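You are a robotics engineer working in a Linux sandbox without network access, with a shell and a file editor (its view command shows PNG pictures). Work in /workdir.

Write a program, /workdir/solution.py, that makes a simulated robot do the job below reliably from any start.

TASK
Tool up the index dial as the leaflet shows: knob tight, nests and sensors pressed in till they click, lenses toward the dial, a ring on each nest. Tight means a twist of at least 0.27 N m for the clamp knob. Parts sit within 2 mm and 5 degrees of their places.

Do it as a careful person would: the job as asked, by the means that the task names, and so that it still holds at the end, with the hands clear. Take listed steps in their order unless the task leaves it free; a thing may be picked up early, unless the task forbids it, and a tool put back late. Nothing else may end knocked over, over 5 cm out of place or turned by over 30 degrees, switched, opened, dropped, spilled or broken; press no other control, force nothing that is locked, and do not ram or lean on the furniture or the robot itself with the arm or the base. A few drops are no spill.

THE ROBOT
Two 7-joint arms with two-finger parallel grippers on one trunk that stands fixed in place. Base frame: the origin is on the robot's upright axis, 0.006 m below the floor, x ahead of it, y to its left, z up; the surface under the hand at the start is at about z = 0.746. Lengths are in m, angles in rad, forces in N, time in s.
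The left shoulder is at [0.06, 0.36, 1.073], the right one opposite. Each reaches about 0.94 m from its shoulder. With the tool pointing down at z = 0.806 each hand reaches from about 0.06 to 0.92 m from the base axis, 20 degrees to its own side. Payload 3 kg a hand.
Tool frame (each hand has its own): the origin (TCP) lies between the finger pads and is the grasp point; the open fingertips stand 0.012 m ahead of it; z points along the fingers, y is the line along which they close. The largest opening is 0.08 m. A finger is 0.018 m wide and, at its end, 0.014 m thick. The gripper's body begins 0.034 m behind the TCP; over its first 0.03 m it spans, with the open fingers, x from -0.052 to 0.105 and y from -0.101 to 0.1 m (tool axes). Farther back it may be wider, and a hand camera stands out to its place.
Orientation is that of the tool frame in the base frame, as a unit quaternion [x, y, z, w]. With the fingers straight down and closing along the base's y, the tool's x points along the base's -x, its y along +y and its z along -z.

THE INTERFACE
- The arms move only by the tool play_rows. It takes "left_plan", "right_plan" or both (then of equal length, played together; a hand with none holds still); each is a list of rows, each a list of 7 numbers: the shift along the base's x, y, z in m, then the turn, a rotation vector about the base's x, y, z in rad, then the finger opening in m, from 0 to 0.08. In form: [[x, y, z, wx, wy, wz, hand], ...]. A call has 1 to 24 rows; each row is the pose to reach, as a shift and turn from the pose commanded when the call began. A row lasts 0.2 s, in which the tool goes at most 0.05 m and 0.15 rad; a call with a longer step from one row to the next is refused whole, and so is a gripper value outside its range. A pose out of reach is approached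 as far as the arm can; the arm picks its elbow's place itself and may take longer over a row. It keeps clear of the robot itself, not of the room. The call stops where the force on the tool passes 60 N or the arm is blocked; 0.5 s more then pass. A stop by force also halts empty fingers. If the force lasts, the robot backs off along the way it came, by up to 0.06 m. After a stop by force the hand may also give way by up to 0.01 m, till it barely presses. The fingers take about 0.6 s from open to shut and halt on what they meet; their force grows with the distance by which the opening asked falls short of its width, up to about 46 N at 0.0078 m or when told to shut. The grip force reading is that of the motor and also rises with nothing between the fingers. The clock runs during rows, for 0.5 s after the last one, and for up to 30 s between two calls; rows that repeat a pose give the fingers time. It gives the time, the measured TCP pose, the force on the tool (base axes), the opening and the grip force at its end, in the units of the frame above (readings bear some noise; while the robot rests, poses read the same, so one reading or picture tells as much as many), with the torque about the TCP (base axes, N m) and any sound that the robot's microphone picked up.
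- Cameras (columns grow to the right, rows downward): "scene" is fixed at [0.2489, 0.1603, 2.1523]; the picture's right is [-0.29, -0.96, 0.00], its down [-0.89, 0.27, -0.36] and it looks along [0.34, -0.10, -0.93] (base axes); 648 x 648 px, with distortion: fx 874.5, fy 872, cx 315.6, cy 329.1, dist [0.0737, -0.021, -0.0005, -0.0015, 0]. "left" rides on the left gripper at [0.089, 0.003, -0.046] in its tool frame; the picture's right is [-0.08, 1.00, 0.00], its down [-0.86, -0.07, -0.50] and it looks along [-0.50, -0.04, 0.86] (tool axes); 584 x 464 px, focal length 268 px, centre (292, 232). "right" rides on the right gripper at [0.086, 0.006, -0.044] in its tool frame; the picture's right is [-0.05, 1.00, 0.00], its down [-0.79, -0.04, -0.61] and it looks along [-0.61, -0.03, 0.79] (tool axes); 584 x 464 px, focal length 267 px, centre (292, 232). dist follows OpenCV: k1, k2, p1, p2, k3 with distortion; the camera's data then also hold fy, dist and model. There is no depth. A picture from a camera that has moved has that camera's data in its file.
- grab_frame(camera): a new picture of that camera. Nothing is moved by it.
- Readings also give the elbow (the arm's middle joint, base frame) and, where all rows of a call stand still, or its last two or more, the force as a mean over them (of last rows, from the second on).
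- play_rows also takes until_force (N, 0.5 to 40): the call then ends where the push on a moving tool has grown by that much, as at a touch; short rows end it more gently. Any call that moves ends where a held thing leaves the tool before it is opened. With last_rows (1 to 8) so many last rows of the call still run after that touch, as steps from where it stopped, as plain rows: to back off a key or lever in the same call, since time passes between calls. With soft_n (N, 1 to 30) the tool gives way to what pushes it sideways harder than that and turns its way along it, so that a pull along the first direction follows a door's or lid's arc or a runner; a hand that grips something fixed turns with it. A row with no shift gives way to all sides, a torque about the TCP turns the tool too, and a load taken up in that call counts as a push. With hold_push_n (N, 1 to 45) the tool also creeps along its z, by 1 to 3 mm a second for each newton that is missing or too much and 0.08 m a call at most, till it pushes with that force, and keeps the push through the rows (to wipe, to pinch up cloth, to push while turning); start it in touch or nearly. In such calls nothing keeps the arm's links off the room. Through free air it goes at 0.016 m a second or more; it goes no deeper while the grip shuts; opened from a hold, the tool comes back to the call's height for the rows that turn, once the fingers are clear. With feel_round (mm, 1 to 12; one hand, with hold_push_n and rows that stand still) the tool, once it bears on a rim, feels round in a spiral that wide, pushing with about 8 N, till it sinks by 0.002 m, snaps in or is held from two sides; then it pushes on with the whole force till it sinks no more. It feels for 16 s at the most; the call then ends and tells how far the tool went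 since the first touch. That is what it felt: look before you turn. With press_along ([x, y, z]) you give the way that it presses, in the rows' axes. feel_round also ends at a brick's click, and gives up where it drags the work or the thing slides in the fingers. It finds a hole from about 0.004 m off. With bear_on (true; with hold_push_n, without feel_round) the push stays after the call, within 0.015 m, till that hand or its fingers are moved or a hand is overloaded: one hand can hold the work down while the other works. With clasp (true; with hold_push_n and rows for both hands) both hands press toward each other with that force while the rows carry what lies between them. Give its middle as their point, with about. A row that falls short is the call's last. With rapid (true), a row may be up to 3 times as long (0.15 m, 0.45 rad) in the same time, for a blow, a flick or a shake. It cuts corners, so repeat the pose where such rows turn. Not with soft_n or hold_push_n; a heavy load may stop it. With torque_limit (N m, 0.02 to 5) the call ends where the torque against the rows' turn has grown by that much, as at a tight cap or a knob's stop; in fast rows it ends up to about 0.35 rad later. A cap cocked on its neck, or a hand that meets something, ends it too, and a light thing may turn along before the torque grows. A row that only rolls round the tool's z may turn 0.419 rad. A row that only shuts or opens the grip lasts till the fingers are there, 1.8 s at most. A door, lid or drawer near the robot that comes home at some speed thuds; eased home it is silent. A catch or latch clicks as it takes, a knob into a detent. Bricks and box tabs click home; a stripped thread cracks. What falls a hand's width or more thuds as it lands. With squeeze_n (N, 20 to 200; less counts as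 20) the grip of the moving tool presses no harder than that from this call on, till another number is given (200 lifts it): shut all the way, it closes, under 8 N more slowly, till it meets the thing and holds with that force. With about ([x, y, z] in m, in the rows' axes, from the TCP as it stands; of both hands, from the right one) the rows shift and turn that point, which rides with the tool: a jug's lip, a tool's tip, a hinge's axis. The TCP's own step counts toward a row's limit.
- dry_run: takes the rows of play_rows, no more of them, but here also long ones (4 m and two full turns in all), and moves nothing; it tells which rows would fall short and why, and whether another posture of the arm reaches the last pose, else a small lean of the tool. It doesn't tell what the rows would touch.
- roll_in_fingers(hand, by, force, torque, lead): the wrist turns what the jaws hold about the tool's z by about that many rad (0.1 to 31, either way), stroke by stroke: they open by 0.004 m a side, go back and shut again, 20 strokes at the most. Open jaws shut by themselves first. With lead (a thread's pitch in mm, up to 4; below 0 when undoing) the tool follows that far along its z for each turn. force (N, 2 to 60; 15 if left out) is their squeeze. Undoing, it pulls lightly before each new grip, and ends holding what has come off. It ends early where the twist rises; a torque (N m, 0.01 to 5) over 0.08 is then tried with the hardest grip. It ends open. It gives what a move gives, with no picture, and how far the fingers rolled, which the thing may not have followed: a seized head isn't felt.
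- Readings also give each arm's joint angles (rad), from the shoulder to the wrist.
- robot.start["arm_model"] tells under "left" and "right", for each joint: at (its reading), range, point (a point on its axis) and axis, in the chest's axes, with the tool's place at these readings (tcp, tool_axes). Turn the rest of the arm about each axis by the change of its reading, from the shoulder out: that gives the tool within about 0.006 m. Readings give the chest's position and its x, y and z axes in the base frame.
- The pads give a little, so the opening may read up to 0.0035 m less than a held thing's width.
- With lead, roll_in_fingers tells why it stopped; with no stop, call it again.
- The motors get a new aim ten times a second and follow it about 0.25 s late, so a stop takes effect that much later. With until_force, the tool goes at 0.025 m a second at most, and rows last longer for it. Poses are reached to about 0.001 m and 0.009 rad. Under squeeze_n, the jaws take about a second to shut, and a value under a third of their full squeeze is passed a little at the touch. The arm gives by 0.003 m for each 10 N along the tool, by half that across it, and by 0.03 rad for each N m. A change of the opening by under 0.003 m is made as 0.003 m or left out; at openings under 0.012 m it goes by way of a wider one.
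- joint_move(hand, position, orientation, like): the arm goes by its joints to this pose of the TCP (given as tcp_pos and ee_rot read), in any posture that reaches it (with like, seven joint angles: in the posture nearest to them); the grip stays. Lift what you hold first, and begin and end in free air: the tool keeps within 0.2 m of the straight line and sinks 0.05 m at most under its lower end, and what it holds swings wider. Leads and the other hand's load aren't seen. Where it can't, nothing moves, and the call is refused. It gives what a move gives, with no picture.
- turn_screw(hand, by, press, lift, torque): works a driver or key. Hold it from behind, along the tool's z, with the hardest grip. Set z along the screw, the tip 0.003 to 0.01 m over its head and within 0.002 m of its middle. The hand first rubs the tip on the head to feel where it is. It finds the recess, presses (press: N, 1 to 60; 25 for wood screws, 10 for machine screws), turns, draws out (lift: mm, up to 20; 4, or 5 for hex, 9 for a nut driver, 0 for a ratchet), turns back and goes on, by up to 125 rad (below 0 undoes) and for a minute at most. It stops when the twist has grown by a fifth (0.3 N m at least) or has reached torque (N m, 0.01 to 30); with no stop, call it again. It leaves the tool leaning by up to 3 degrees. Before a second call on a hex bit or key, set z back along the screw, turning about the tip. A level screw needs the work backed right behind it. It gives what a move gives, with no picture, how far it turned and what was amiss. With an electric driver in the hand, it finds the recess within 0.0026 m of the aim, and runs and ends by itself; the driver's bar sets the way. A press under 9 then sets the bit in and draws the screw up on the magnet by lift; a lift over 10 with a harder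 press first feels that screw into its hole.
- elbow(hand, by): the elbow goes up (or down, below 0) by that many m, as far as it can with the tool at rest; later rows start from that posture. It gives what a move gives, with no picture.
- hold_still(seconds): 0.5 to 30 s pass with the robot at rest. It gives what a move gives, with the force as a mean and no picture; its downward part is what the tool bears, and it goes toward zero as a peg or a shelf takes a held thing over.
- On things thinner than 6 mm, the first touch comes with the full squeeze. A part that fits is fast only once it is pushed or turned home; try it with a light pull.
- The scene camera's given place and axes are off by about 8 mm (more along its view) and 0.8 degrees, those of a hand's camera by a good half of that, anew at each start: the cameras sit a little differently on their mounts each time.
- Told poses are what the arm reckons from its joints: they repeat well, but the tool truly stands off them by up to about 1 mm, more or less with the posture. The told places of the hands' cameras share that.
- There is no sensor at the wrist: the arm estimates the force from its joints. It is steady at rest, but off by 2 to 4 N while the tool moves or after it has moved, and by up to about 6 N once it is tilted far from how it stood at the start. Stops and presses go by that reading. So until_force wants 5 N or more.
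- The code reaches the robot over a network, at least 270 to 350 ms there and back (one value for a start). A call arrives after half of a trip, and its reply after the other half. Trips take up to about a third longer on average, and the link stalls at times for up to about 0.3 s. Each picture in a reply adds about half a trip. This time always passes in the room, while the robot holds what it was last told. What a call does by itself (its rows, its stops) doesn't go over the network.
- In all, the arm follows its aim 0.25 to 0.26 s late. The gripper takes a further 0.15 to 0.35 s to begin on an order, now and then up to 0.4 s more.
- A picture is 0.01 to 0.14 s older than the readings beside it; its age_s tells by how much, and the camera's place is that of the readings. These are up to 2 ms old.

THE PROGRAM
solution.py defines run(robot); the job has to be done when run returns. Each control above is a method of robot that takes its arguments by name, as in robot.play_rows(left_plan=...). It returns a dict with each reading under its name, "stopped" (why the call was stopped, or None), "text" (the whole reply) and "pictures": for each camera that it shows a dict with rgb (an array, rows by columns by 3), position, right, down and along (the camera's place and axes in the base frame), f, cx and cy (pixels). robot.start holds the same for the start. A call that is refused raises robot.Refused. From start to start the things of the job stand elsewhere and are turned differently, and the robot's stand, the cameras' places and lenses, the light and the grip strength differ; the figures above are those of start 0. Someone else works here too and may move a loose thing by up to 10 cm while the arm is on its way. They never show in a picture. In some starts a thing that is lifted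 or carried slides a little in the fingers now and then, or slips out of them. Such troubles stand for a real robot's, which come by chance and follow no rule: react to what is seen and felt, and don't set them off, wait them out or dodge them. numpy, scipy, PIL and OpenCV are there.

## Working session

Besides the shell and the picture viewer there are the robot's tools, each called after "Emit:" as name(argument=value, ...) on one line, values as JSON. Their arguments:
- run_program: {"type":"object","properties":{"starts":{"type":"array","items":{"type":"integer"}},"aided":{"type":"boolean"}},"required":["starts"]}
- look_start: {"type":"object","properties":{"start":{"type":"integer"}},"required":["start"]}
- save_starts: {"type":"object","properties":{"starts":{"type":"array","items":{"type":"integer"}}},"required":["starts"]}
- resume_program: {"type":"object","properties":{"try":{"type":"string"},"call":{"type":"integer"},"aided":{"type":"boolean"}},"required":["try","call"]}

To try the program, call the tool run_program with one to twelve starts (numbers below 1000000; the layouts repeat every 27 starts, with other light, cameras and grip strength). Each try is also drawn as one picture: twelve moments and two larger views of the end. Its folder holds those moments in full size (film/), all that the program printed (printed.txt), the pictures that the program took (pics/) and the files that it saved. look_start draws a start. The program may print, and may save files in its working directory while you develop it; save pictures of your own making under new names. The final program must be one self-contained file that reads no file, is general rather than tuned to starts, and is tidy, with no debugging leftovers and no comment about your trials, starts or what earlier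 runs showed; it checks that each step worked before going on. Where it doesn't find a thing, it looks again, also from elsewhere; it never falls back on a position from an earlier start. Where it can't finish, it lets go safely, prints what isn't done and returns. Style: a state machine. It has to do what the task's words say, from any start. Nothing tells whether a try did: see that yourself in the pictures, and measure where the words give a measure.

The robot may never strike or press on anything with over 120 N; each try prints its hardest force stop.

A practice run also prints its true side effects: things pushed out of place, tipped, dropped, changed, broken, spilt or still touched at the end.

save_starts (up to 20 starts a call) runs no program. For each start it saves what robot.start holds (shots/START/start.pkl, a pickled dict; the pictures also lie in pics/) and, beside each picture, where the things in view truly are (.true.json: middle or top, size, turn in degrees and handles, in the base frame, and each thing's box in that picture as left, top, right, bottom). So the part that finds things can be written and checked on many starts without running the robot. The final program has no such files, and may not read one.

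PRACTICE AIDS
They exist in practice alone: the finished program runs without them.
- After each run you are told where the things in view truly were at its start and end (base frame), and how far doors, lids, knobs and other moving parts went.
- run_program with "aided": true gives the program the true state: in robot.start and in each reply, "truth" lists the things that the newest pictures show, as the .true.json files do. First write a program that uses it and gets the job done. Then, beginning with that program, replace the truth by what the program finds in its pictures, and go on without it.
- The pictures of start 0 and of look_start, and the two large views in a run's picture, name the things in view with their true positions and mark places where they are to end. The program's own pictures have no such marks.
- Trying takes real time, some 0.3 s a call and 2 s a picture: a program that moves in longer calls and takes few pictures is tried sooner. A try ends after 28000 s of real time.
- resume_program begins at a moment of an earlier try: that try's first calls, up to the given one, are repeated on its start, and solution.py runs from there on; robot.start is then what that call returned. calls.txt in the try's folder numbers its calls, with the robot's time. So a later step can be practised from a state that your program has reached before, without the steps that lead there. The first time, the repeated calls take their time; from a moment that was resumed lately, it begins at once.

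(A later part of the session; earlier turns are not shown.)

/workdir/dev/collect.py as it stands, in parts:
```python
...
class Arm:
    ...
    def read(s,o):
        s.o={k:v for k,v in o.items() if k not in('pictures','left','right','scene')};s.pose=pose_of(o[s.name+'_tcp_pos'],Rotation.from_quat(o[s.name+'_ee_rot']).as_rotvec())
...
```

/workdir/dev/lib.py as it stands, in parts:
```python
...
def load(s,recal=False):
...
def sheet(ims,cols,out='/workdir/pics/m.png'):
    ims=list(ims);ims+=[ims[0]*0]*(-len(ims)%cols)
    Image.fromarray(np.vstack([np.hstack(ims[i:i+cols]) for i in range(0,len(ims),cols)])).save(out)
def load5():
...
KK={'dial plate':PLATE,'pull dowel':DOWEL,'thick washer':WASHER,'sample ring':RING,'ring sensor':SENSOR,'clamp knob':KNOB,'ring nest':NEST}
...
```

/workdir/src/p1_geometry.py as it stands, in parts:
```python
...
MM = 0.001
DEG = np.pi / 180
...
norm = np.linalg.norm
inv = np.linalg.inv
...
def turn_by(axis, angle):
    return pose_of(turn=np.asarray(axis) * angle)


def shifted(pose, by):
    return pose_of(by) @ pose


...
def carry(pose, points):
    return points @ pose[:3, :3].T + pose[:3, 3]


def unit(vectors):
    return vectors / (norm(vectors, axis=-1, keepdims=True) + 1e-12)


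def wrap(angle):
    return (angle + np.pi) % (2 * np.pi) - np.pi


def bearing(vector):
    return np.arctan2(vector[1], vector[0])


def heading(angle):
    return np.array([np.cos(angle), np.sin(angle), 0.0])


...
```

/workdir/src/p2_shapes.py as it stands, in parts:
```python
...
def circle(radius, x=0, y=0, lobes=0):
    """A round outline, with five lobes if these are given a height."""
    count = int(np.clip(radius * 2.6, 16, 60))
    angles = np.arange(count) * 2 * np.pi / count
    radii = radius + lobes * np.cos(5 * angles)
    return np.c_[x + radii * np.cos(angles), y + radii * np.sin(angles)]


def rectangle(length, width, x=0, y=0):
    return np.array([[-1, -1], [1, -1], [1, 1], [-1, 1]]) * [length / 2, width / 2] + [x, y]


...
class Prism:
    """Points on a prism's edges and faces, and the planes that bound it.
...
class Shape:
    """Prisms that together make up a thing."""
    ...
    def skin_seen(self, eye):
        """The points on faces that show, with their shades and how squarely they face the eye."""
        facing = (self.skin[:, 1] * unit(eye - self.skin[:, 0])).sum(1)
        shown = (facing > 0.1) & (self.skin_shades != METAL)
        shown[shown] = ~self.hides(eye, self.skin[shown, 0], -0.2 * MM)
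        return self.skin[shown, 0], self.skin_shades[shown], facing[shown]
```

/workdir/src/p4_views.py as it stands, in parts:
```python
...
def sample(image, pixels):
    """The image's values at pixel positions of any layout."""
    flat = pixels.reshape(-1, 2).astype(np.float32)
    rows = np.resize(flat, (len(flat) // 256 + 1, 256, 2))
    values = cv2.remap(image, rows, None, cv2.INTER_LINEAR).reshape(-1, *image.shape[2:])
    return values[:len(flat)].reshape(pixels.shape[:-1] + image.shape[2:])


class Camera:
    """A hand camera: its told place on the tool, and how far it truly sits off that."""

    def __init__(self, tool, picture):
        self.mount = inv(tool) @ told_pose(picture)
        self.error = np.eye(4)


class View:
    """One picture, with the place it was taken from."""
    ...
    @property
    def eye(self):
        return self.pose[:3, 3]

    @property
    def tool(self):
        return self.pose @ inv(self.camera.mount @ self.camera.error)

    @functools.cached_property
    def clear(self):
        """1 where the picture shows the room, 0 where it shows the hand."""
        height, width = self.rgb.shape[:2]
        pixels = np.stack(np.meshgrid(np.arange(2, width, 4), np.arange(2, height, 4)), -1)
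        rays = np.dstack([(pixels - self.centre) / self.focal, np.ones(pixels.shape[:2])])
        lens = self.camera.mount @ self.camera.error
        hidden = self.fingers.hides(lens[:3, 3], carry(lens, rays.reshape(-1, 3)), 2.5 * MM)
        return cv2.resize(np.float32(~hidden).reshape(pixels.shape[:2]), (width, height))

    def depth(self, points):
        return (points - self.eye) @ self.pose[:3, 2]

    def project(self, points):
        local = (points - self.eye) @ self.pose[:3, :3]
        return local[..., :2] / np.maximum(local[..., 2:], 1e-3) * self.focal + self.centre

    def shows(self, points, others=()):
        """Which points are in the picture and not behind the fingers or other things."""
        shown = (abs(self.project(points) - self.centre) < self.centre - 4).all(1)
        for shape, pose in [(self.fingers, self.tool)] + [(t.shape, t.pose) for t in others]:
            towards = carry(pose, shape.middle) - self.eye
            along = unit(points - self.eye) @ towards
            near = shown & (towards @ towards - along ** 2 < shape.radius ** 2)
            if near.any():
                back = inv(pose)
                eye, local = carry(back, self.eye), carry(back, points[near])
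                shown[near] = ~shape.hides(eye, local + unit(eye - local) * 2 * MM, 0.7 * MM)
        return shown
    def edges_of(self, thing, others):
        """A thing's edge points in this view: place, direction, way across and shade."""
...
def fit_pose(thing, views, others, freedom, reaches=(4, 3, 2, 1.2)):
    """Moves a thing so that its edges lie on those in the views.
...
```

View /workdir/pics/m.png

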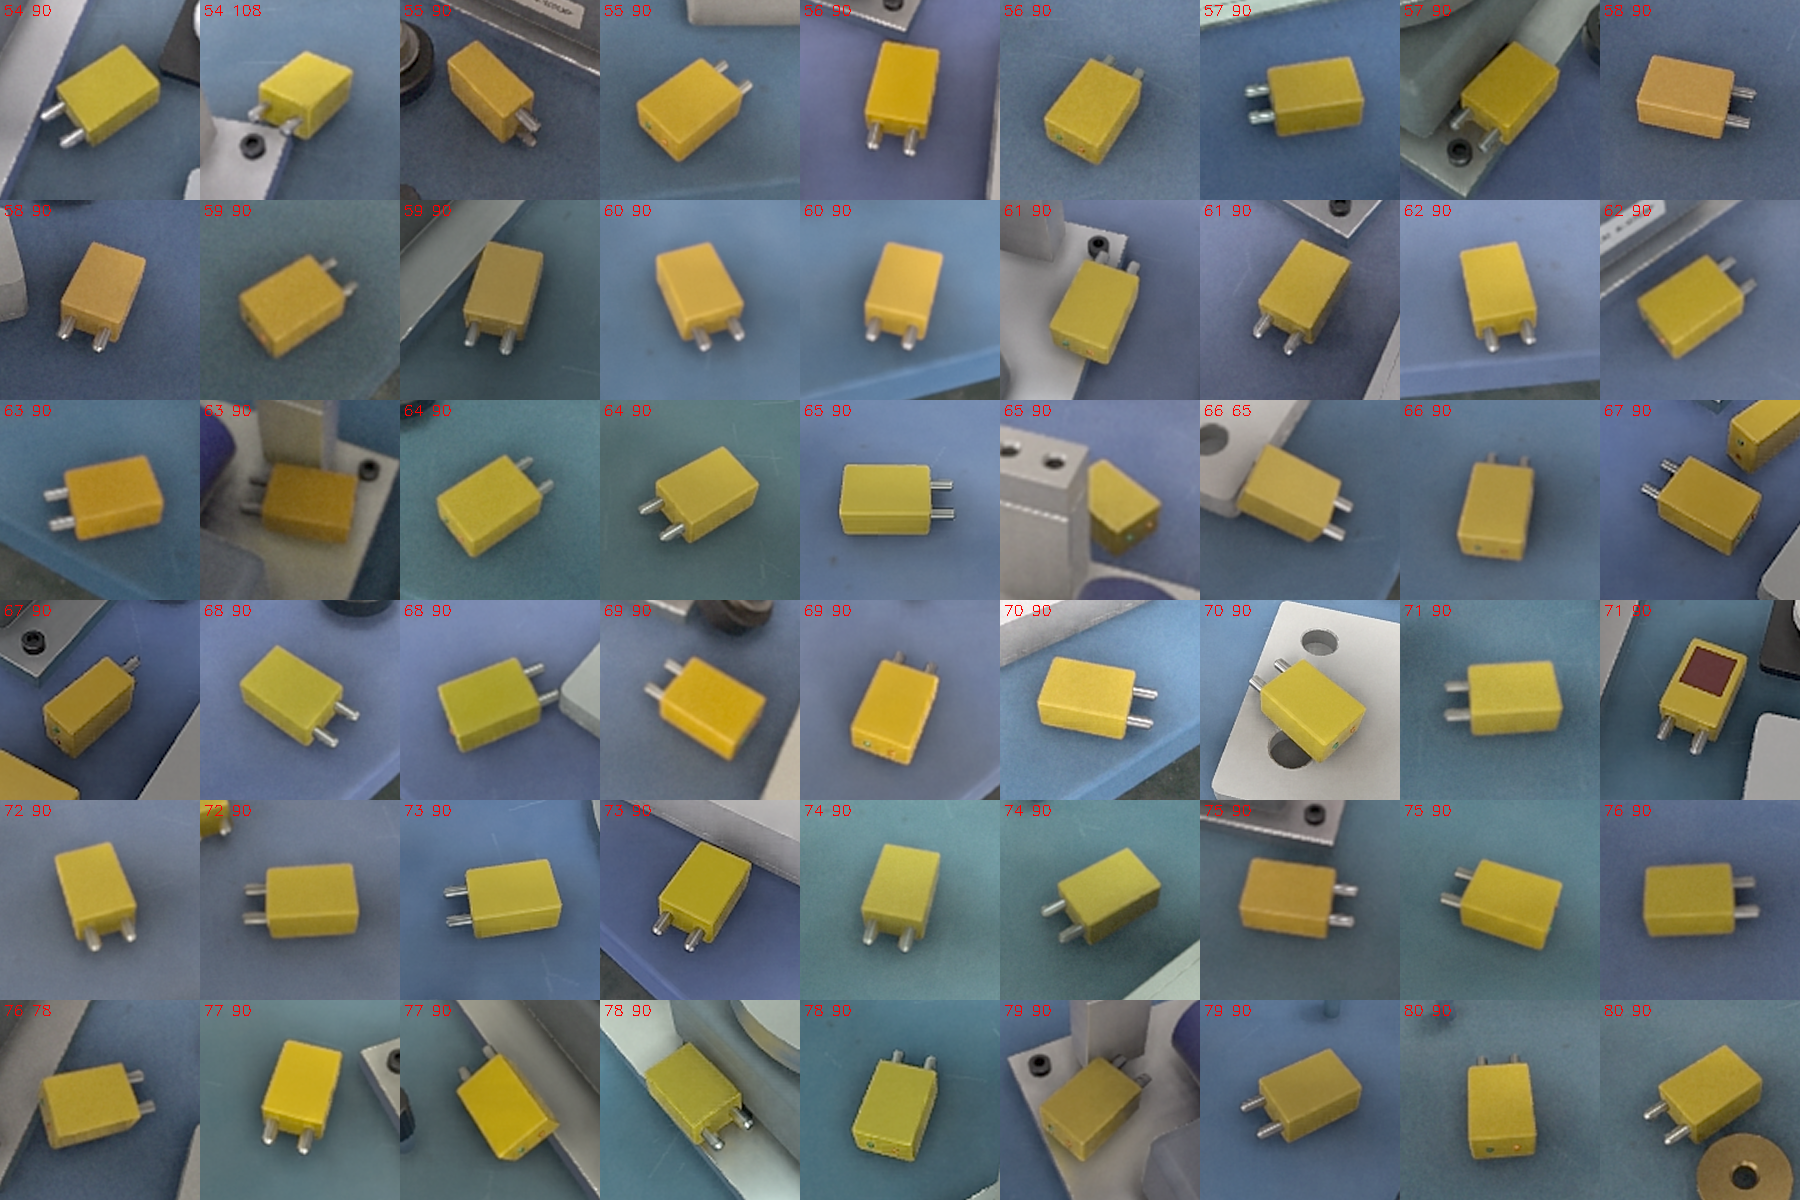

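```bash
cd /workdir && cat > src/p3_things.py <<'E'


HAND_BODY = Prism(rectangle(42, 204), -105, -35)
PALM = Shape(HAND_BODY)


@functools.lru_cache(None)
def fingers_shape(gap):
    """What a hand's own camera sees of it, in the tool's frame."""
    prisms = []
    for outline, half_width in (([(-10, 0), (6, 0), (6, 14.5), (-10, 14.5)], 9),
                                ([(6, 7.5), (23, 17), (23, 26.5), (6, 16)], 10),
                                ([(22, 11), (40, 3), (40, 26.5), (22, 26.5)], 11)):
        outline = np.array(outline) + [0, gap / MM / 2]
        for side in (outline, outline[::-1] * [1, -1]):
            prisms.append(Prism(side, -half_width, half_width, turn=Y * np.pi / 2))
    return Shape(*prisms, HAND_BODY)


# ---------------------------------------------------------------------------
# The things of the job; each one's frame has its origin in the middle of its foot
# ---------------------------------------------------------------------------

def around(count, radius, first=0):
    """Places evenly spaced on a circle; the first one's angle is in degrees."""
    return [radius * heading((first + i * 360 / count) * DEG)[:2] for i in range(count)]


def attitudes(tilts=(0,), yaws=(0,), rolls=(0,)):
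    return [turn_by(Z, yaw * DEG) @ turn_by(Y, tilt * DEG) @ turn_by(Z, roll * DEG)
            for tilt in tilts for yaw in yaws for roll in rolls]


class Kind:
    """A sort of thing: its shape, the ways it may lie and the shade that gives it away."""

    def __init__(self, name, prisms, lies=(), shade=METAL):
        self.name, self.shape, self.lies, self.shade = name, Shape(*prisms), lies, shade


class Thing:
    def __init__(self, kind, pose):
        self.kind, self.shape, self.pose = kind, kind.shape, pose

    @property
    def middle(self):
        return carry(self.pose, self.shape.middle)

    @property
    def points(self):
        return carry(self.pose, self.shape.points)

    def distance(self, points):
        return self.shape.distance(carry(inv(self.pose), points))


POSTS = [(118, 38), (118, -38)]
DOWEL_HOLES = around(2, 40)
NEST_HOLES = around(6, 71.9, 30)
ALL_ROUND = range(0, 360, 30)

PADS = Kind('pads', [Prism(rectangle(0.2, 9.1, 8.9, y), -5.7, 9.6, BLACK, 0)
                     for y in (-44.55, 44.55)])
INDEXER = Kind(
    'indexer',
    [Prism(rectangle(195, 160, 36.5), 0, 10, bevel=0.5),
     Prism(rectangle(113, 110), 10, 48, bevel=3),
     Prism(circle(52), 52, 64, bevel=0.5, holes=[(4, *place) for place in DOWEL_HOLES]),
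     Prism(circle(10), 64, 88), Prism(circle(3.8), 88, 110),
     Prism(circle(18, -31.5), 56, 101, turn=Y * np.pi / 2),
     *(Prism(rectangle(18, 28, x, y), 10, 67.5, METAL, 0.6, [(2.6, x, y - 7), (2.6, x, y + 7)])
       for x, y in POSTS),
     *(Prism(circle(4.8, x, y), 10, 14.5, BLACK) for x in (-50, 122) for y in (-69, 69))],
    attitudes(yaws=range(-90, 91, 3)))
LEAFLET = Kind(
    'leaflet',
    [Prism(np.array([(0, 0), (165, 0), (160, 256)]), -210, 210, turn=X * np.pi / 2)],
    attitudes(yaws=range(-90, 91, 2)))
RING_TRAY = Kind(
    'ring tray',
    [Prism(rectangle(110, 166), 0, 6, BLACK),
     *(Prism(circle(13, x, y), 6, 16) for x in (-29, 29) for y in (-58, 0, 58))],
    attitudes(yaws=range(0, 180, 4)))
NEST_TRAY = Kind('nest tray', [Prism(rectangle(110, 166), 0, 14.2, WHITE)],
                 attitudes(yaws=range(0, 180, 4)))
RACK = Kind('rack', [Prism(rectangle(40, 190), 0, 24.3, GREY)],
            attitudes((0, 90), range(0, 180, 4)))
PLATE = Kind(
    'dial plate',
    [Prism(circle(95), 0, 8, GREY, 0.5, [(4, *place) for place in DOWEL_HOLES]
           + [(8.1, *place) for place in NEST_HOLES]),
     Prism(circle(22), 8, 26, holes=[(10, 0, 0)])],
    attitudes(yaws=range(0, 180, 5)))
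DOWEL = Kind(
    'dowel', [Prism(circle(3.9), 0, 18), Prism(circle(7), 18, 38, BLACK)],
    attitudes((0, 180)) + attitudes((45, 90, 135), ALL_ROUND), BLACK)
WASHER = Kind(
    'washer', [Prism(circle(17), 0, 8.8, YELLOW, 0.6, [(4.3, 0, 0)])],
    attitudes() + attitudes((35, 80), ALL_ROUND), YELLOW)
KNOB = Kind(
    'knob',
    [Prism(circle(8), 0, 16.6, BLACK), Prism(circle(17, lobes=2.5), 16.6, 28.5, BLACK, 0.7)],
    attitudes((0, 180), (0, 18, 36, 54)) + attitudes((55, 90, 140), ALL_ROUND, (36,)), BLACK)
SENSOR = Kind(
    'sensor',
    [Prism(rectangle(15.6, 24), 10, 44, YELLOW),
     Prism(rectangle(20, 18, -31), -8, -7.7, LENS, 0, turn=Y * np.pi / 2),
     Prism(circle(2.1, 0, -7), 0, 10), Prism(circle(2.1, 0, 7), 0, 10)],
    attitudes((90,), range(0, 360, 20), (0, 90, 180, 270)) + attitudes((0, 180), ALL_ROUND),
    YELLOW)
NEST = Kind(
    'nest',
    [Prism(circle(8), 0, 8), Prism(circle(18.9), 8, 19, BLACK), Prism(circle(13.5), 19, 24),
     Prism(circle(10.7), 24, 32.5, bevel=0), Prism(circle(9), 32.5, 34.4, bevel=0)],
    attitudes((0, 180)) + attitudes((35, 90, 120), ALL_ROUND), BLACK)
RING = Kind(
    'ring', [Prism(circle(16.1), 0, 7.2, WHITE, 1.2, [(10.7, 0, 0)])],
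    attitudes() + attitudes((35, 80), ALL_ROUND), WHITE)
E
python - <<'E'
s=open('/workdir/src/p4_views.py').read()
s=s.replace('''        self.error = np.eye(4)

''','''        self.error = np.eye(4)
        self.gain, self.table_blue = np.ones(3), 0.4

''',1)
s=s.replace('''class Camera:
    """A hand camera: its told place on the tool, and how far it truly sits off that."""
''','''def ramp(values, zero, one):
    return np.clip((values - zero) / (one - zero), 0, 1)


class Camera:
    """A hand camera: its told place on the tool, how far it sits off that, and its colour cast."""
''')
s=s.replace('''    def depth(self, points):''','''    @functools.cached_property
    def shades(self):
        """For each shade, how much each pixel looks like it (0 to 1)."""
        red, green, blue = np.log((self.smooth + 3) * self.camera.gain).transpose(2, 0, 1)
        light = (red + green + blue) / 3
        bluish = ramp((blue - red) / self.camera.table_blue, 0.35, 0.65)
        yellow = ramp(np.minimum(red, green) - blue, 0.2, 0.4)
        black = ramp(light + 0.35 * bluish, 0, -0.3) * (1 - yellow)
        white = ramp(light, 0.15, 0.4) * (1 - yellow) * (1 - bluish)
        table = bluish * (1 - black)
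        grey = (1 - bluish) * (1 - black) * (1 - yellow)
        return np.float32([1 - yellow, grey, black, yellow, white, 1 - yellow, table])

    def shade_at(self, points, shades):
        """How much the picture has the given shades where it shows these points."""
        height, width = self.rgb.shape[:2]
        pixels = np.clip(self.project(points), 0, [width - 1, height - 1])
        pixels[..., 1] += shades * height
        return sample(self.shades.reshape(-1, width), pixels)

    def depth(self, points):''')
open('/workdir/src/p4_views.py','w').write(s)
E
cat > src/p5_bench.py <<'E'


# ---------------------------------------------------------------------------
# What stands where on the table
# ---------------------------------------------------------------------------

CELL = 3 * MM
CELLS = np.stack(np.broadcast_arrays(*np.ogrid[0.05:1.15:CELL, -0.9:0.9:CELL], 0), axis=-1)
TABLE_HEIGHTS = np.arange(0.72, 0.77, 0.004)
SHELF_HEIGHTS = np.array([0, 11, 24, 48, 70, 92]) * MM
BELIEVED = 0.3


class Trouble(Exception):
    """A step didn't work."""


def from_above(view, image, height):
    """An image laid on the level plane at a height, and where that plane is seen."""
    plane = np.c_[Y * CELL, X * CELL, CELLS[0, 0] + Z * height - view.eye]
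    lens = np.array([[view.focal, 0, view.centre[0]], [0, view.focal, view.centre[1]], Z])
    laid, seen = (cv2.warpPerspective(source, lens @ view.pose[:3, :3].T @ plane,
                                      CELLS.shape[1::-1], flags=cv2.WARP_INVERSE_MAP | 1)
                  for source in (image, view.clear))
    ahead = CELLS @ view.pose[:3, 2] + view.depth(Z * height) > 0.03
    return laid, cv2.erode(np.uint8(ahead & (seen > 0.99)), None) > 0


def edge_map(views, height):
    """The edges that the views agree on at a height, as complex numbers of twice their angle."""
    total, count = 0, 2
    for view in views:
        image, seen = from_above(view, view.smooth, height)
        slope = cv2.Sobel(image, cv2.CV_32F, 0, 1) + 1j * cv2.Sobel(image, cv2.CV_32F, 1, 0)
        edges = (slope ** 2).sum(2)
        total, count = total + seen * edges / (abs(edges) + 80 ** 2), count + seen
    return np.complex64(total / count)


def votes(grid, points, weights):
    """For each cell, the weighted sum of the grid's values at these offsets from it."""
    offsets = np.round(points[:, :2] / CELL).astype(int)
    border = abs(offsets).max()
    padded, (rows, columns) = np.pad(grid, border), grid.shape
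    return sum(padded[i:i + rows, j:j + columns] * weight
               for (i, j), weight in zip(offsets + border, weights.astype(grid.dtype))).real


def best_views(views, point, others, count):
    """The nearest views that show a place."""
    cloud = point + np.r_[np.eye(3), -np.eye(3)[:2]] * 0.01
    shares = [view.shows(cloud, others).mean() / norm(view.eye - point) for view in views]
    return [views[i] for i in np.argsort(shares)[::-1][:count] if shares[i] > 0]


def colour_match(thing, views, others, shifts=np.zeros((1, 3))):
    """For each shift of a thing: how right its faces' shades are, and how they end at its outline."""
    faces, weights, outlines = [], [], []
    for view in views:
        points, shades, facing = thing.shape.skin_seen(carry(inv(thing.pose), view.eye))
        points = carry(thing.pose, points)
        faces.append(view.shade_at(points + shifts[:, None], shades))
        weights.append(facing * view.shows(points, others))
        points, _, across, shades = view.edges_of(thing, others)
        points, across, shades = (values[shades != METAL] for values in (points, across, shades))
        inside, outside = (view.shade_at(points + across * step + shifts[:, None], shades)
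                           for step in (-2.5 * MM, 2.5 * MM))
        outlines.append(inside - outside)
    faces, weights, outlines = np.hstack(faces), np.hstack(weights), np.hstack(outlines)
    return faces @ weights / (weights.sum() + 1), outlines.sum(1) / (outlines.shape[1] + 5)


class Bench:
    """The table and the things that are known to be on it."""

    def __init__(self, cameras, views):
        self.things = []
        edges_at = functools.lru_cache(None)(lambda step: edge_map(views, step * 2 * MM))
        self.edges_at = lambda height: edges_at(round(height / 2 / MM))
        rim = np.array([heading(angle * DEG) for angle in range(0, 360, 6)])
        turns = (rim[:, 0] - 1j * rim[:, 1]) ** 2
        self.height = max(TABLE_HEIGHTS,
                          key=lambda z: votes(self.edges_at(z + 8 * MM), rim * 0.095, turns).max())
        for camera in cameras:
            self.balance_colours(camera, [view for view in views if view.camera is camera])
        self.bare = self.share_of(TABLE, views, self.height + 4 * MM)
        patches, _ = cv2.findContours(cv2.erode(np.uint8(self.bare > 0.55), None, iterations=2),
                                      cv2.RETR_EXTERNAL, cv2.CHAIN_APPROX_SIMPLE)
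        outline = cv2.convexHull(max(patches, key=cv2.contourArea))
        top = cv2.fillConvexPoly(np.zeros(self.bare.shape, np.uint8), outline, 1)
        self.inland = cv2.distanceTransform(top, cv2.DIST_L2, 3) * CELL

    def balance_colours(self, camera, views):
        """Takes the pads for grey and the table's brightness for the unit."""
        pads = np.array([(9, y, z) for y in (-46, -44, 44, 46) for z in range(-3, 8)]) * MM
        grey = np.mean([sample(view.smooth, view.project(carry(view.tool, pads)))
                        for view in views], axis=(0, 1)) + 3
        laid = [from_above(view, view.smooth, self.height) for view in views]
        colours = np.log((np.concatenate([image[seen][::7] for image, seen in laid]) + 3) / grey)
        table = np.median(colours[colours[:, 2] - colours[:, 0] > 0.18], axis=0)
        camera.gain, camera.table_blue = 1 / grey / np.exp(table.mean()), table[2] - table[0]

    @staticmethod
    def share_of(shade, views, height):
        """For each cell, the share of views in which it has a shade at a height."""
        laid = [from_above(view, view.shades[shade], height) for view in views]
        return np.float32(sum(image * seen for image, seen in laid)
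                          / (sum(seen for _, seen in laid) + 0.3))

    def others(self, *but):
        return [thing for thing in self.things if thing not in but]

    def find_large(self, kind, views):
        """The likeliest place of a large thing that stands on the table, and the belief in it."""
        covered = (1 - self.bare) * (self.inland > 0)
        for thing in self.things:
            cells = np.int32((thing.points - CELLS[0, 0])[:, 1::-1] / CELL)
            cv2.fillConvexPoly(covered, cv2.convexHull(cells.copy()), 0)
        guesses = []
        for attitude in kind.lies:
            pose = shifted(attitude, Z * (self.height - carry(attitude, kind.shape.points)[:, 2].min()))
            points = carry(pose, kind.shape.edges[:, 0])
            faces = kind.shape.edges[:, 1:] @ attitude[:3, :3].T
            along = unit(np.cross(faces[:, 0], faces[:, 1]))
            rims = np.flatnonzero((abs(along[:, 2]) < 0.1) & (faces[..., 2].max(1) > 0.4)
                                  & (points[:, 2] < self.height + 0.066))
            rims = rims[::len(rims) // 60]
            score = votes(covered, points[::len(points) // 25] * 0.8, np.full(25, 0.02))
            for height in np.unique(points[rims, 2].round(4)):
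                rim = rims[points[rims, 2].round(4) == height]
                turns = (along[rim, 1] + 1j * along[rim, 0]) ** 2 / len(rims)
                score += votes(self.edges_at(height), points[rim], turns)
            guesses.append((score.max(), shifted(pose, CELLS.reshape(-1, 3)[score.argmax()])))
        found = []
        for _, pose in sorted(guesses, key=lambda guess: -guess[0])[:6]:
            thing = Thing(kind, pose)
            near = best_views(views, thing.middle, self.things, 8)
            found.append((fit_pose(thing, near, self.things, (9, 9, 3, 0, 0, 5), (7, 4, 2, 1.5)),
                          thing))
        return max(found, key=lambda pair: pair[0])
E
cd dev && cat >> lib.py <<'E'
def topview(V,z,things=(),scale=.66,label=''):
    import warnings;warnings.simplefilter('ignore');A=[]
    for v in V:
        a,m=from_above(v,v.smooth,z+.008);a[~m]=np.nan;A.append(a)
    im=(255*(np.nan_to_num(np.nanmedian(A,0))/255)**.8).astype(np.uint8);im=cv2.resize(im,None,fx=scale,fy=scale,interpolation=cv2.INTER_AREA if scale<1 else cv2.INTER_CUBIC)
    col={'nest':(255,0,255),'dowel':(0,255,0),'knob':(0,255,255),'washer':(255,255,255)}
    for t in things:
        c=np.int32(((t.points-CELLS[0,0])[:,1::-1]/CELL+.5)*scale*16-8).copy();cv2.polylines(im,[cv2.convexHull(c)],True,col.get(t.kind.name,(255,0,0)),1,cv2.LINE_AA,4)
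    im=np.ascontiguousarray(im[::-1,::-1]);cv2.putText(im,label,(3,15),0,.5,(255,255,0),1);return im
E
cat > t12.py <<'E'
from lib import *
from multiprocessing import Pool
cv2.setNumThreads(1)
def f(s):
    V,C,P,T=load(s);V=[v for v in V if v.tag=='survey'];t0=time.time();B=Bench(C.values(),V);r=f'{s} z {B.height:.3f} {T[0]["foot_top_z"][0]} {time.time()-t0:.0f}s'
    for k in(INDEXER,PLATE,LEAFLET,RING_TRAY,NEST_TRAY,RACK):
        q,t=B.find_large(k,V);B.things.append(t)
        if k is INDEXER: B.height=t.pose[2,3]
        r+=f' | {q:.2f} {(t.points[:,2].min()-T[0]["foot_top_z"][0])*1000:.1f}'
        if k is PLATE: r+=f' y{wrap(2*(bearing(t.pose[:3,0])-(90+[a for a in T if a["name"]=="dial plate"][0]["yaw"])*DEG))/2/DEG:.1f}'
    return r+f' {time.time()-t0:.0f}s',topview(V,B.height,B.things,label=str(s)),[(t.kind.name,t.pose) for t in B.things]
R=Pool(2).map(f,range(54,81))
for r in R: print(r[0])
sheet([r[1] for r in R],5);pickle.dump({s:r[2] for s,r in zip(range(54,81),R)},open('../data/large.pkl','wb'))
E
time python t12.py
```

```text
54 z 0.744 0.746 2s | 0.57 -0.5 | 0.70 -0.3 y-0.4 | 0.59 2.4 | 0.39 -0.8 | 0.75 -0.4 | 0.75 -0.2 11s
55 z 0.740 0.739 2s | 0.56 -0.4 | 0.70 0.1 y0.1 | 0.72 7.5 | 0.41 -0.3 | 0.78 -0.1 | 0.82 0.7 11s
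56 z 0.736 0.735 2s | 0.58 0.0 | 0.72 -0.2 y0.3 | 0.62 4.7 | 0.43 -0.0 | 0.78 0.4 | 0.81 -0.1 10s
57 z 0.736 0.735 3s | 0.58 0.0 | 0.72 -0.3 y0.3 | 0.69 7.9 | 0.40 0.4 | 0.73 0.6 | 0.78 0.6 11s
58 z 0.732 0.732 3s | 0.60 0.5 | 0.77 0.9 y0.5 | 0.65 7.4 | 0.42 0.6 | 0.70 1.0 | 0.73 0.9 10s
59 z 0.732 0.731 2s | 0.59 -0.6 | 0.74 -0.6 y0.5 | 0.59 4.2 | 0.43 -0.1 | 0.70 0.1 | 0.70 0.1 11s
60 z 0.728 0.73 3s | 0.55 0.3 | 0.67 -0.4 y0.3 | 0.65 6.7 | 0.40 0.2 | 0.75 0.8 | 0.77 -0.4 11s
61 z 0.736 0.737 3s | 0.60 -0.2 | 0.76 -0.5 y0.4 | 0.49 4.2 | 0.41 1.7 | 0.62 0.3 | 0.74 -0.4 11s
62 z 0.736 0.736 3s | 0.59 0.7 | 0.71 0.8 y-0.1 | 0.66 8.7 | 0.42 0.9 | 0.75 1.0 | 0.72 0.9 11s
63 z 0.744 0.743 2s | 0.59 0.0 | 0.74 0.3 y-0.1 | 0.52 1.9 | 0.37 2.9 | 0.67 1.0 | 0.71 0.8 11s
64 z 0.740 0.738 2s | 0.57 -0.4 | 0.74 0.2 y0.0 | 0.55 3.1 | 0.38 0.8 | 0.76 1.1 | 0.81 0.9 11s
65 z 0.736 0.737 2s | 0.58 0.2 | 0.76 -0.2 y0.3 | 0.59 2.3 | 0.40 0.6 | 0.74 0.8 | 0.82 0.2 11s
66 z 0.748 0.747 3s | 0.51 -0.4 | 0.69 -0.5 y-0.1 | 0.54 5.4 | 0.38 -0.8 | 0.72 -0.0 | 0.63 -0.2 11s
67 z 0.740 0.741 3s | 0.62 0.2 | 0.74 0.0 y-0.5 | 0.66 6.9 | 0.45 -0.2 | 0.71 -0.3 | 0.71 -0.5 11s
68 z 0.744 0.744 3s | 0.61 -0.2 | 0.74 0.6 y0.3 | 0.63 8.3 | 0.41 0.1 | 0.64 0.4 | 0.72 0.2 11s
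69 z 0.736 0.736 2s | 0.59 -0.6 | 0.74 -0.6 y-0.2 | 0.61 5.6 | 0.40 -0.8 | 0.69 0.3 | 0.73 -0.7 11s
70 z 0.744 0.744 2s | 0.60 -1.1 | 0.74 -1.4 y-0.1 | 0.58 4.1 | 0.41 0.2 | 0.77 0.2 | 0.81 -0.6 11s
71 z 0.744 0.744 2s | 0.56 1.6 | 0.66 1.6 y0.3 | 0.66 9.2 | 0.44 1.0 | 0.70 1.1 | 0.78 1.6 11s
72 z 0.744 0.744 3s | 0.54 -0.5 | 0.71 -0.4 y0.0 | 0.56 5.3 | 0.41 -0.3 | 0.64 0.2 | 0.69 -0.1 11s
73 z 0.748 0.748 3s | 0.61 -0.5 | 0.77 -0.7 y0.3 | 0.68 6.6 | 0.42 -0.1 | 0.75 0.0 | 0.81 -0.0 11s
74 z 0.740 0.74 2s | 0.55 0.2 | 0.67 0.2 y-0.1 | 0.59 4.1 | 0.41 -0.4 | 0.62 0.6 | 0.64 -0.2 11s
75 z 0.728 0.73 2s | 0.54 -0.8 | 0.67 -0.6 y-0.0 | 0.60 5.4 | 0.39 -0.0 | 0.71 0.5 | 0.74 -0.1 11s
76 z 0.740 0.74 2s | 0.55 -0.5 | 0.67 -0.4 y0.3 | 0.61 7.7 | 0.39 -0.8 | 0.65 0.2 | 0.71 -0.1 11s
77 z 0.732 0.733 3s | 0.55 -0.0 | 0.72 -0.0 y-0.4 | 0.61 5.0 | 0.41 0.4 | 0.66 0.6 | 0.70 0.4 10s
78 z 0.740 0.739 2s | 0.62 -0.3 | 0.80 -0.7 y0.3 | 0.60 4.0 | 0.43 -0.3 | 0.68 0.4 | 0.75 -0.3 11s
79 z 0.744 0.743 2s | 0.62 0.2 | 0.78 -0.4 y-0.5 | 0.58 5.1 | 0.43 1.0 | 0.68 0.2 | 0.74 -0.2 11s
80 z 0.732 0.731 2s | 0.64 -0.8 | 0.77 -0.6 y-0.4 | 0.68 4.8 | 0.46 -0.1 | 0.73 -0.2 | 0.71 0.2 11s
real	2m50.478s
user	5m1.072s
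sys	0m3.073s
```

View /workdir/pics/m.png

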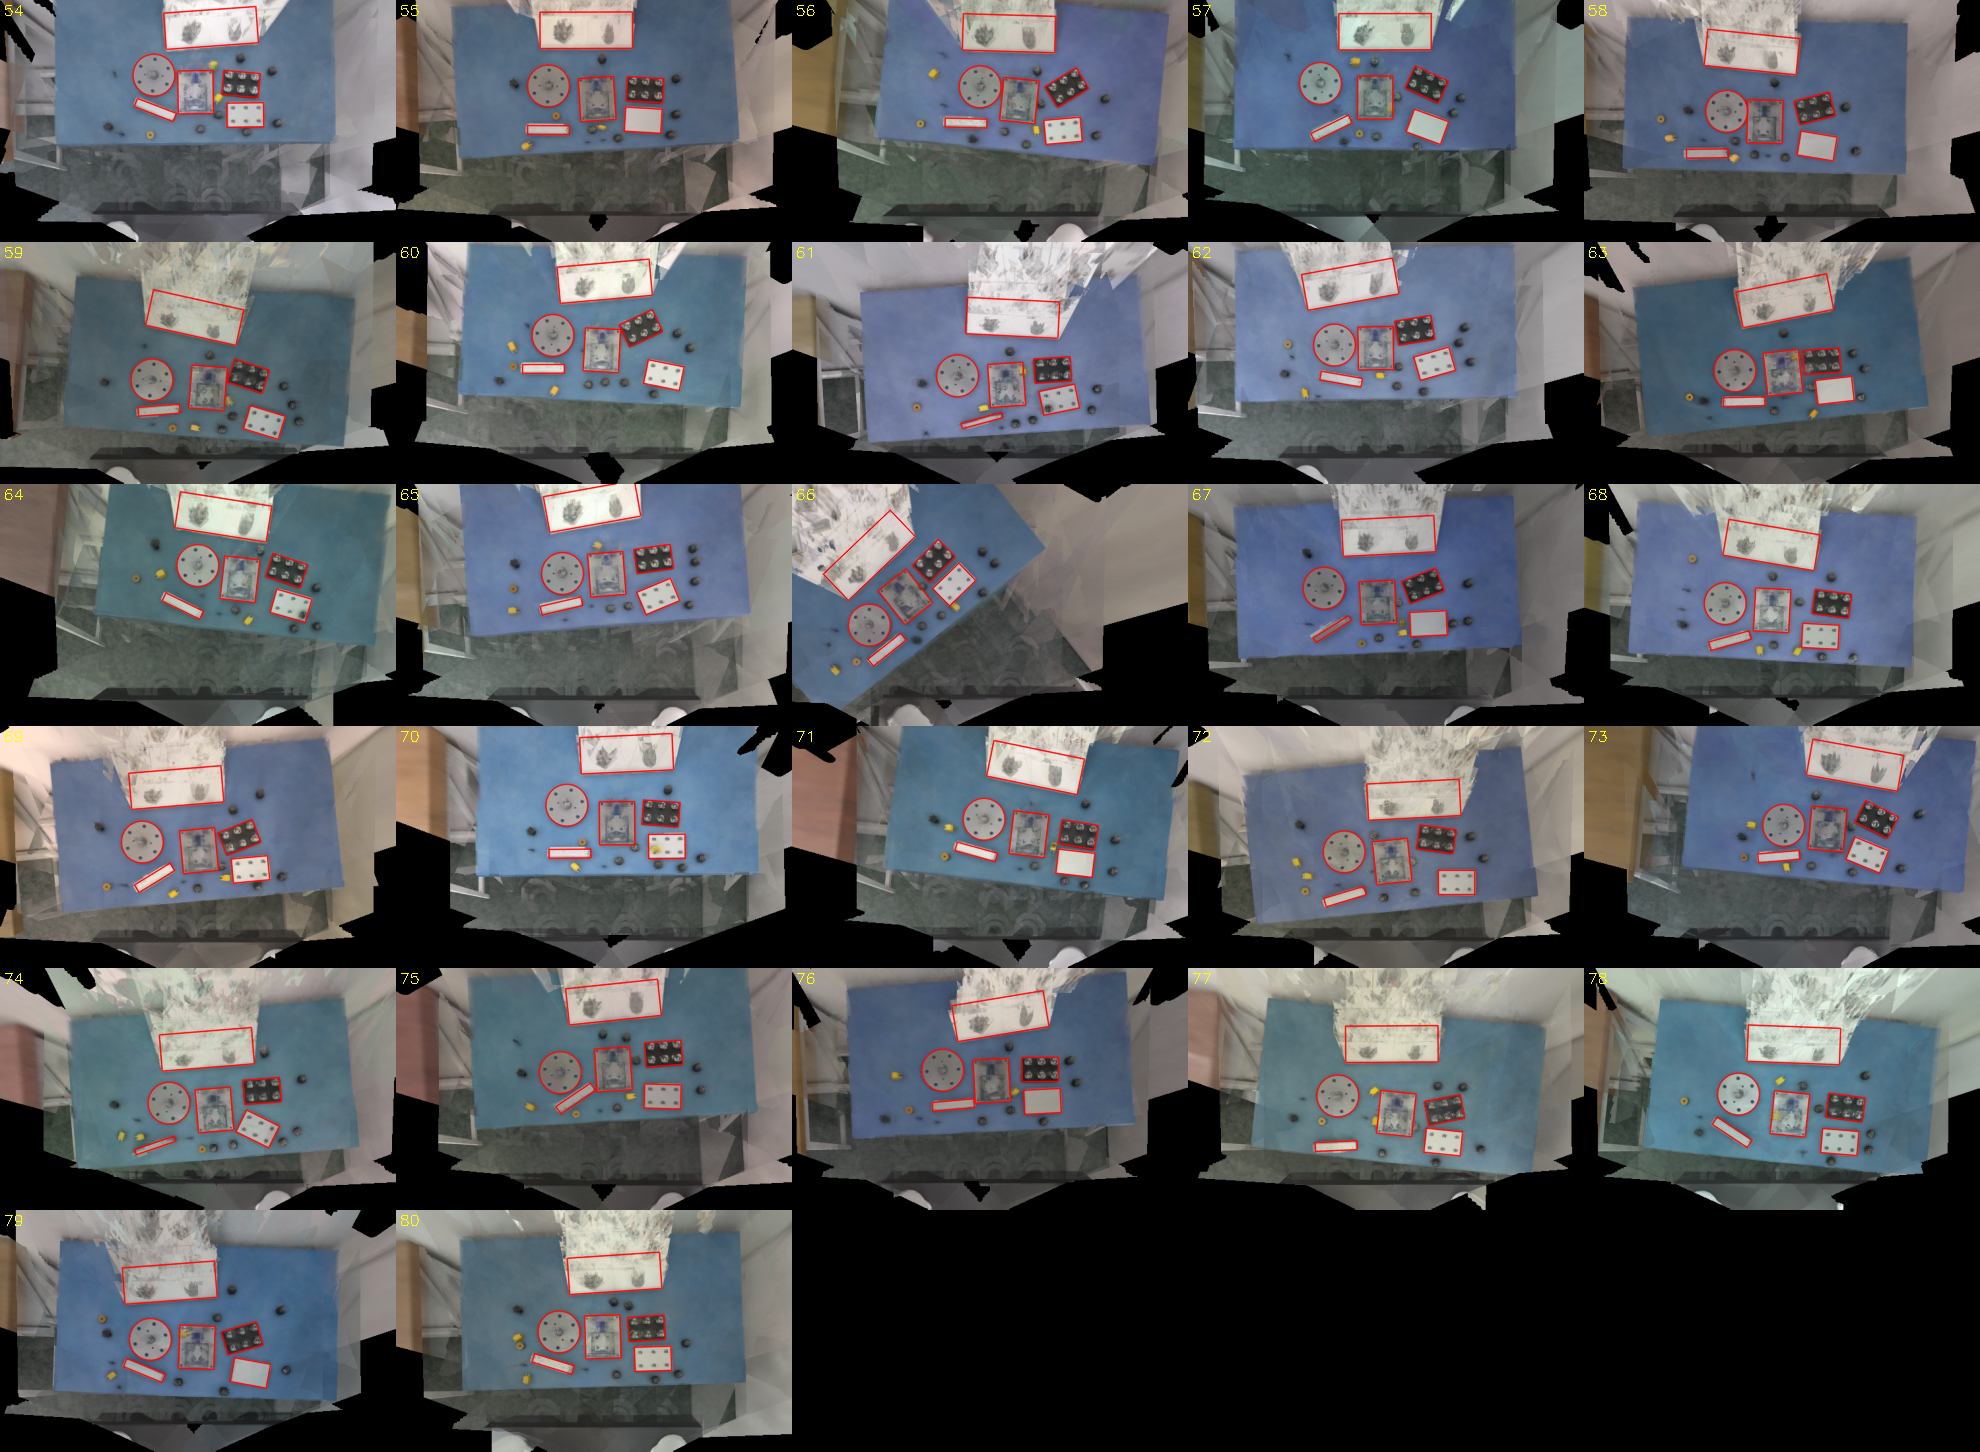

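```bash
cd /workdir
cat >> src/p5_bench.py <<'E'

    def gap_under(self, points, others):
        """How near some points come to the table or the other things; below 0 if they lie in them."""
        return min([points[:, 2].min() - self.height] + [
            thing.distance(points).min() for thing in others
            if norm(thing.middle - points[0]) < thing.shape.radius + 0.06])

    def spots(self, kind, views, count):
        """Places where the views agree on a patch of a part's shade and size."""
        telling = kind.shape.skin[kind.shape.skin_shades == kind.shade, 0]
        size = norm(telling[:, :2], axis=1).max() * 0.6 / CELL
        peaks = []
        for shelf in self.height + SHELF_HEIGHTS:
            for height in {7 * MM, telling[:, 2].mean()}:
                share = self.share_of(kind.shade, views, shelf + height)
                patch = cv2.GaussianBlur(share, (0, 0), size)
                patch -= 0.8 * cv2.GaussianBlur(share, (0, 0), 2.5 * size)
                tops = (patch == cv2.dilate(patch, None)) & (patch > 0.08) & (self.inland > 0)
                peaks += [(value, cell + Z * shelf, height)
                          for value, cell in zip(patch[tops], CELLS[tops])]
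        spots = []
        for _, foot, height in sorted(peaks, key=lambda peak: -peak[0]):
            spot = foot + Z * height
            if (len(spots) < count and all(norm(spot - other) > 0.025 for other in spots)
                    and self.gap_under(foot[None], self.things) < 0.015
                    and self.gap_under(spot[None], self.things) > 2 * MM):
                spots.append(spot)
        return spots

    def belief(self, thing, views, others):
        """Fits a part to the views and tells how well it then agrees with them (0 to 1)."""
        edges = fit_pose(thing, views, others, (5, 5, 5, 12, 12, 12))
        faces, outline = colour_match(thing, views, others)
        resting = ramp(abs(self.gap_under(thing.points, others)), 12 * MM, 3 * MM)
        return edges * np.sqrt(faces[0] * max(outline[0], 0)) * resting

    def locate(self, kind, spot, views, others):
        """The likeliest pose of a small part near a spot, and the belief in it."""
        others = [t for t in others if norm(t.middle - spot) < t.shape.radius + 0.12]
        views = best_views(views, spot, others, 7)
        telling = kind.shape.skin[kind.shape.skin_shades == kind.shade, 0].mean(0)
        shifts = np.array(list(itertools.product(*[np.arange(-8, 9, 4) * MM] * 3)))
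        guesses = []
        for attitude in kind.lies if views else ():
            thing = Thing(kind, shifted(attitude, spot - carry(attitude, telling)))
            thing.pose[2, 3] += max(0, self.height + 8 * MM - thing.points[:, 2].min())
            scores = sum(colour_match(thing, views[:5], others, shifts))
            thing.pose = shifted(thing.pose, shifts[scores.argmax()])
            guesses.append((scores.max(), thing))
        guesses[1:] = sorted(guesses[1:], key=lambda guess: -guess[0])[:len(guesses) // 8]
        return max([(self.belief(thing, views, others), thing) for _, thing in guesses],
                   key=lambda pair: pair[0], default=(0, None))
E
cd dev && cat >> lib.py <<'E'
KN={k.name:k for k in list(globals().values()) if isinstance(k,Kind)}
def bench(s):
    V,C,P,T=load(s);B=Bench(C.values(),[v for v in V if v.tag=='survey']);B.things=[Thing(KN[n],p) for n,p in pickle.load(open('/workdir/data/large.pkl','rb'))[s]];B.height=B.things[0].pose[2,3]
    return V,B,T
E
cat > t13.py <<'E'
from lib import *
from multiprocessing import Pool
cv2.setNumThreads(1)
def f(s):
    V,B,T=bench(s);V=[v for v in V if v.tag!='hover'];t0=time.time();r=f'{s}';ims=[]
    for k,n in((RING,6),(SENSOR,2),(WASHER,1),(NEST,6),(KNOB,1),(DOWEL,2)):
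        F=[(*B.locate(k,p,V,B.things),i) for i,p in enumerate(B.spots(k,V,n+3))];F.sort(key=lambda a:-a[0]);got=[]
        for q,t,i in F:
            if t and all(norm(t.middle-g[1].middle)>.015 for g in got): got.append((q,t,i))
        B.things+=[g[1] for g in got[:n]]
        r+=f' | {k.name[0]} {got[0][0]:.2f}-{got[:n][-1][0]:.2f} #{max(g[2] for g in got[:n])+1-n} ({got[n][0] if len(got)>n else 0:.2f})'+'!'*(len(got)<n)
    err=[(min(norm(t.middle-a['centre']) for t in B.things if t.kind is KK[a['name']])*1000,a['name']) for a in T if a['name'] in KK]
    return r+' e %.1f %s'%max(err)+f' {time.time()-t0:.0f}s',topview(V,B.height,B.things,label=str(s)),[(t.kind.name,t.pose) for t in B.things]
S=eval(sys.argv[1]);R=Pool(2).map(f,S)
for r in R: print(r[0])
sheet([r[1] for r in R],5)
if len(S)==27: pickle.dump({s:r[2] for s,r in zip(S,R)},open('../data/all.pkl','wb'))
E
time python t13.py "(54,57,59,61,63,74)"
```

```text
54 | r 0.14-0.07 #3 (0.04) | s 0.53-0.52 #1 (0.11) | w 0.65-0.65 #0 (0.12) | n 0.46-0.08 #2 (0.06) | k 0.11-0.11 #2 (0.07) | d 0.59-0.51 #1 (0.14) e 581.5 clamp knob 30s
57 | r 0.21-0.03 #3 (0.03) | s 0.61-0.50 #1 (0.08) | w 0.68-0.68 #0 (0.14) | n 0.46-0.08 #3 (0.06) | k 0.11-0.11 #2 (0.08) | d 0.63-0.61 #1 (0.14) e 405.6 clamp knob 29s
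59 | r 0.09-0.05 #3 (0.04) | s 0.55-0.54 #1 (0.08) | w 0.67-0.67 #0 (0.09) | n 0.44-0.37 #3 (0.11) | k 0.46-0.46 #0 (0.08) | d 0.58-0.49 #1 (0.13) e 213.0 sample ring 31s
61 | r 0.17-0.07 #3 (0.04) | s 0.60-0.59 #0 (0.08) | w 0.53-0.53 #1 (0.10) | n 0.53-0.30 #1 (0.25) | k 0.71-0.71 #0 (0.12) | d 0.64-0.58 #3 (0.13) e 180.2 sample ring 31s
63 | r 0.13-0.05 #3 (0.05) | s 0.55-0.41 #1 (0.08) | w 0.58-0.58 #0 (0.10) | n 0.42-0.08 #3 (0.05) | k 0.08-0.08 #2 (0.07) | d 0.44-0.42 #1 (0.11) e 713.2 clamp knob 31s
74 | r 0.11-0.04 #2 (0.03) | s 0.51-0.43 #1 (0.10) | w 0.64-0.64 #0 (0.09) | n 0.44-0.16 #1 (0.06) | k 0.08-0.08 #3 (0.07) | d 0.53-0.48 #1 (0.21) e 602.8 clamp knob 30s
real	1m41.371s
user	3m18.678s
sys	0m1.113s
```

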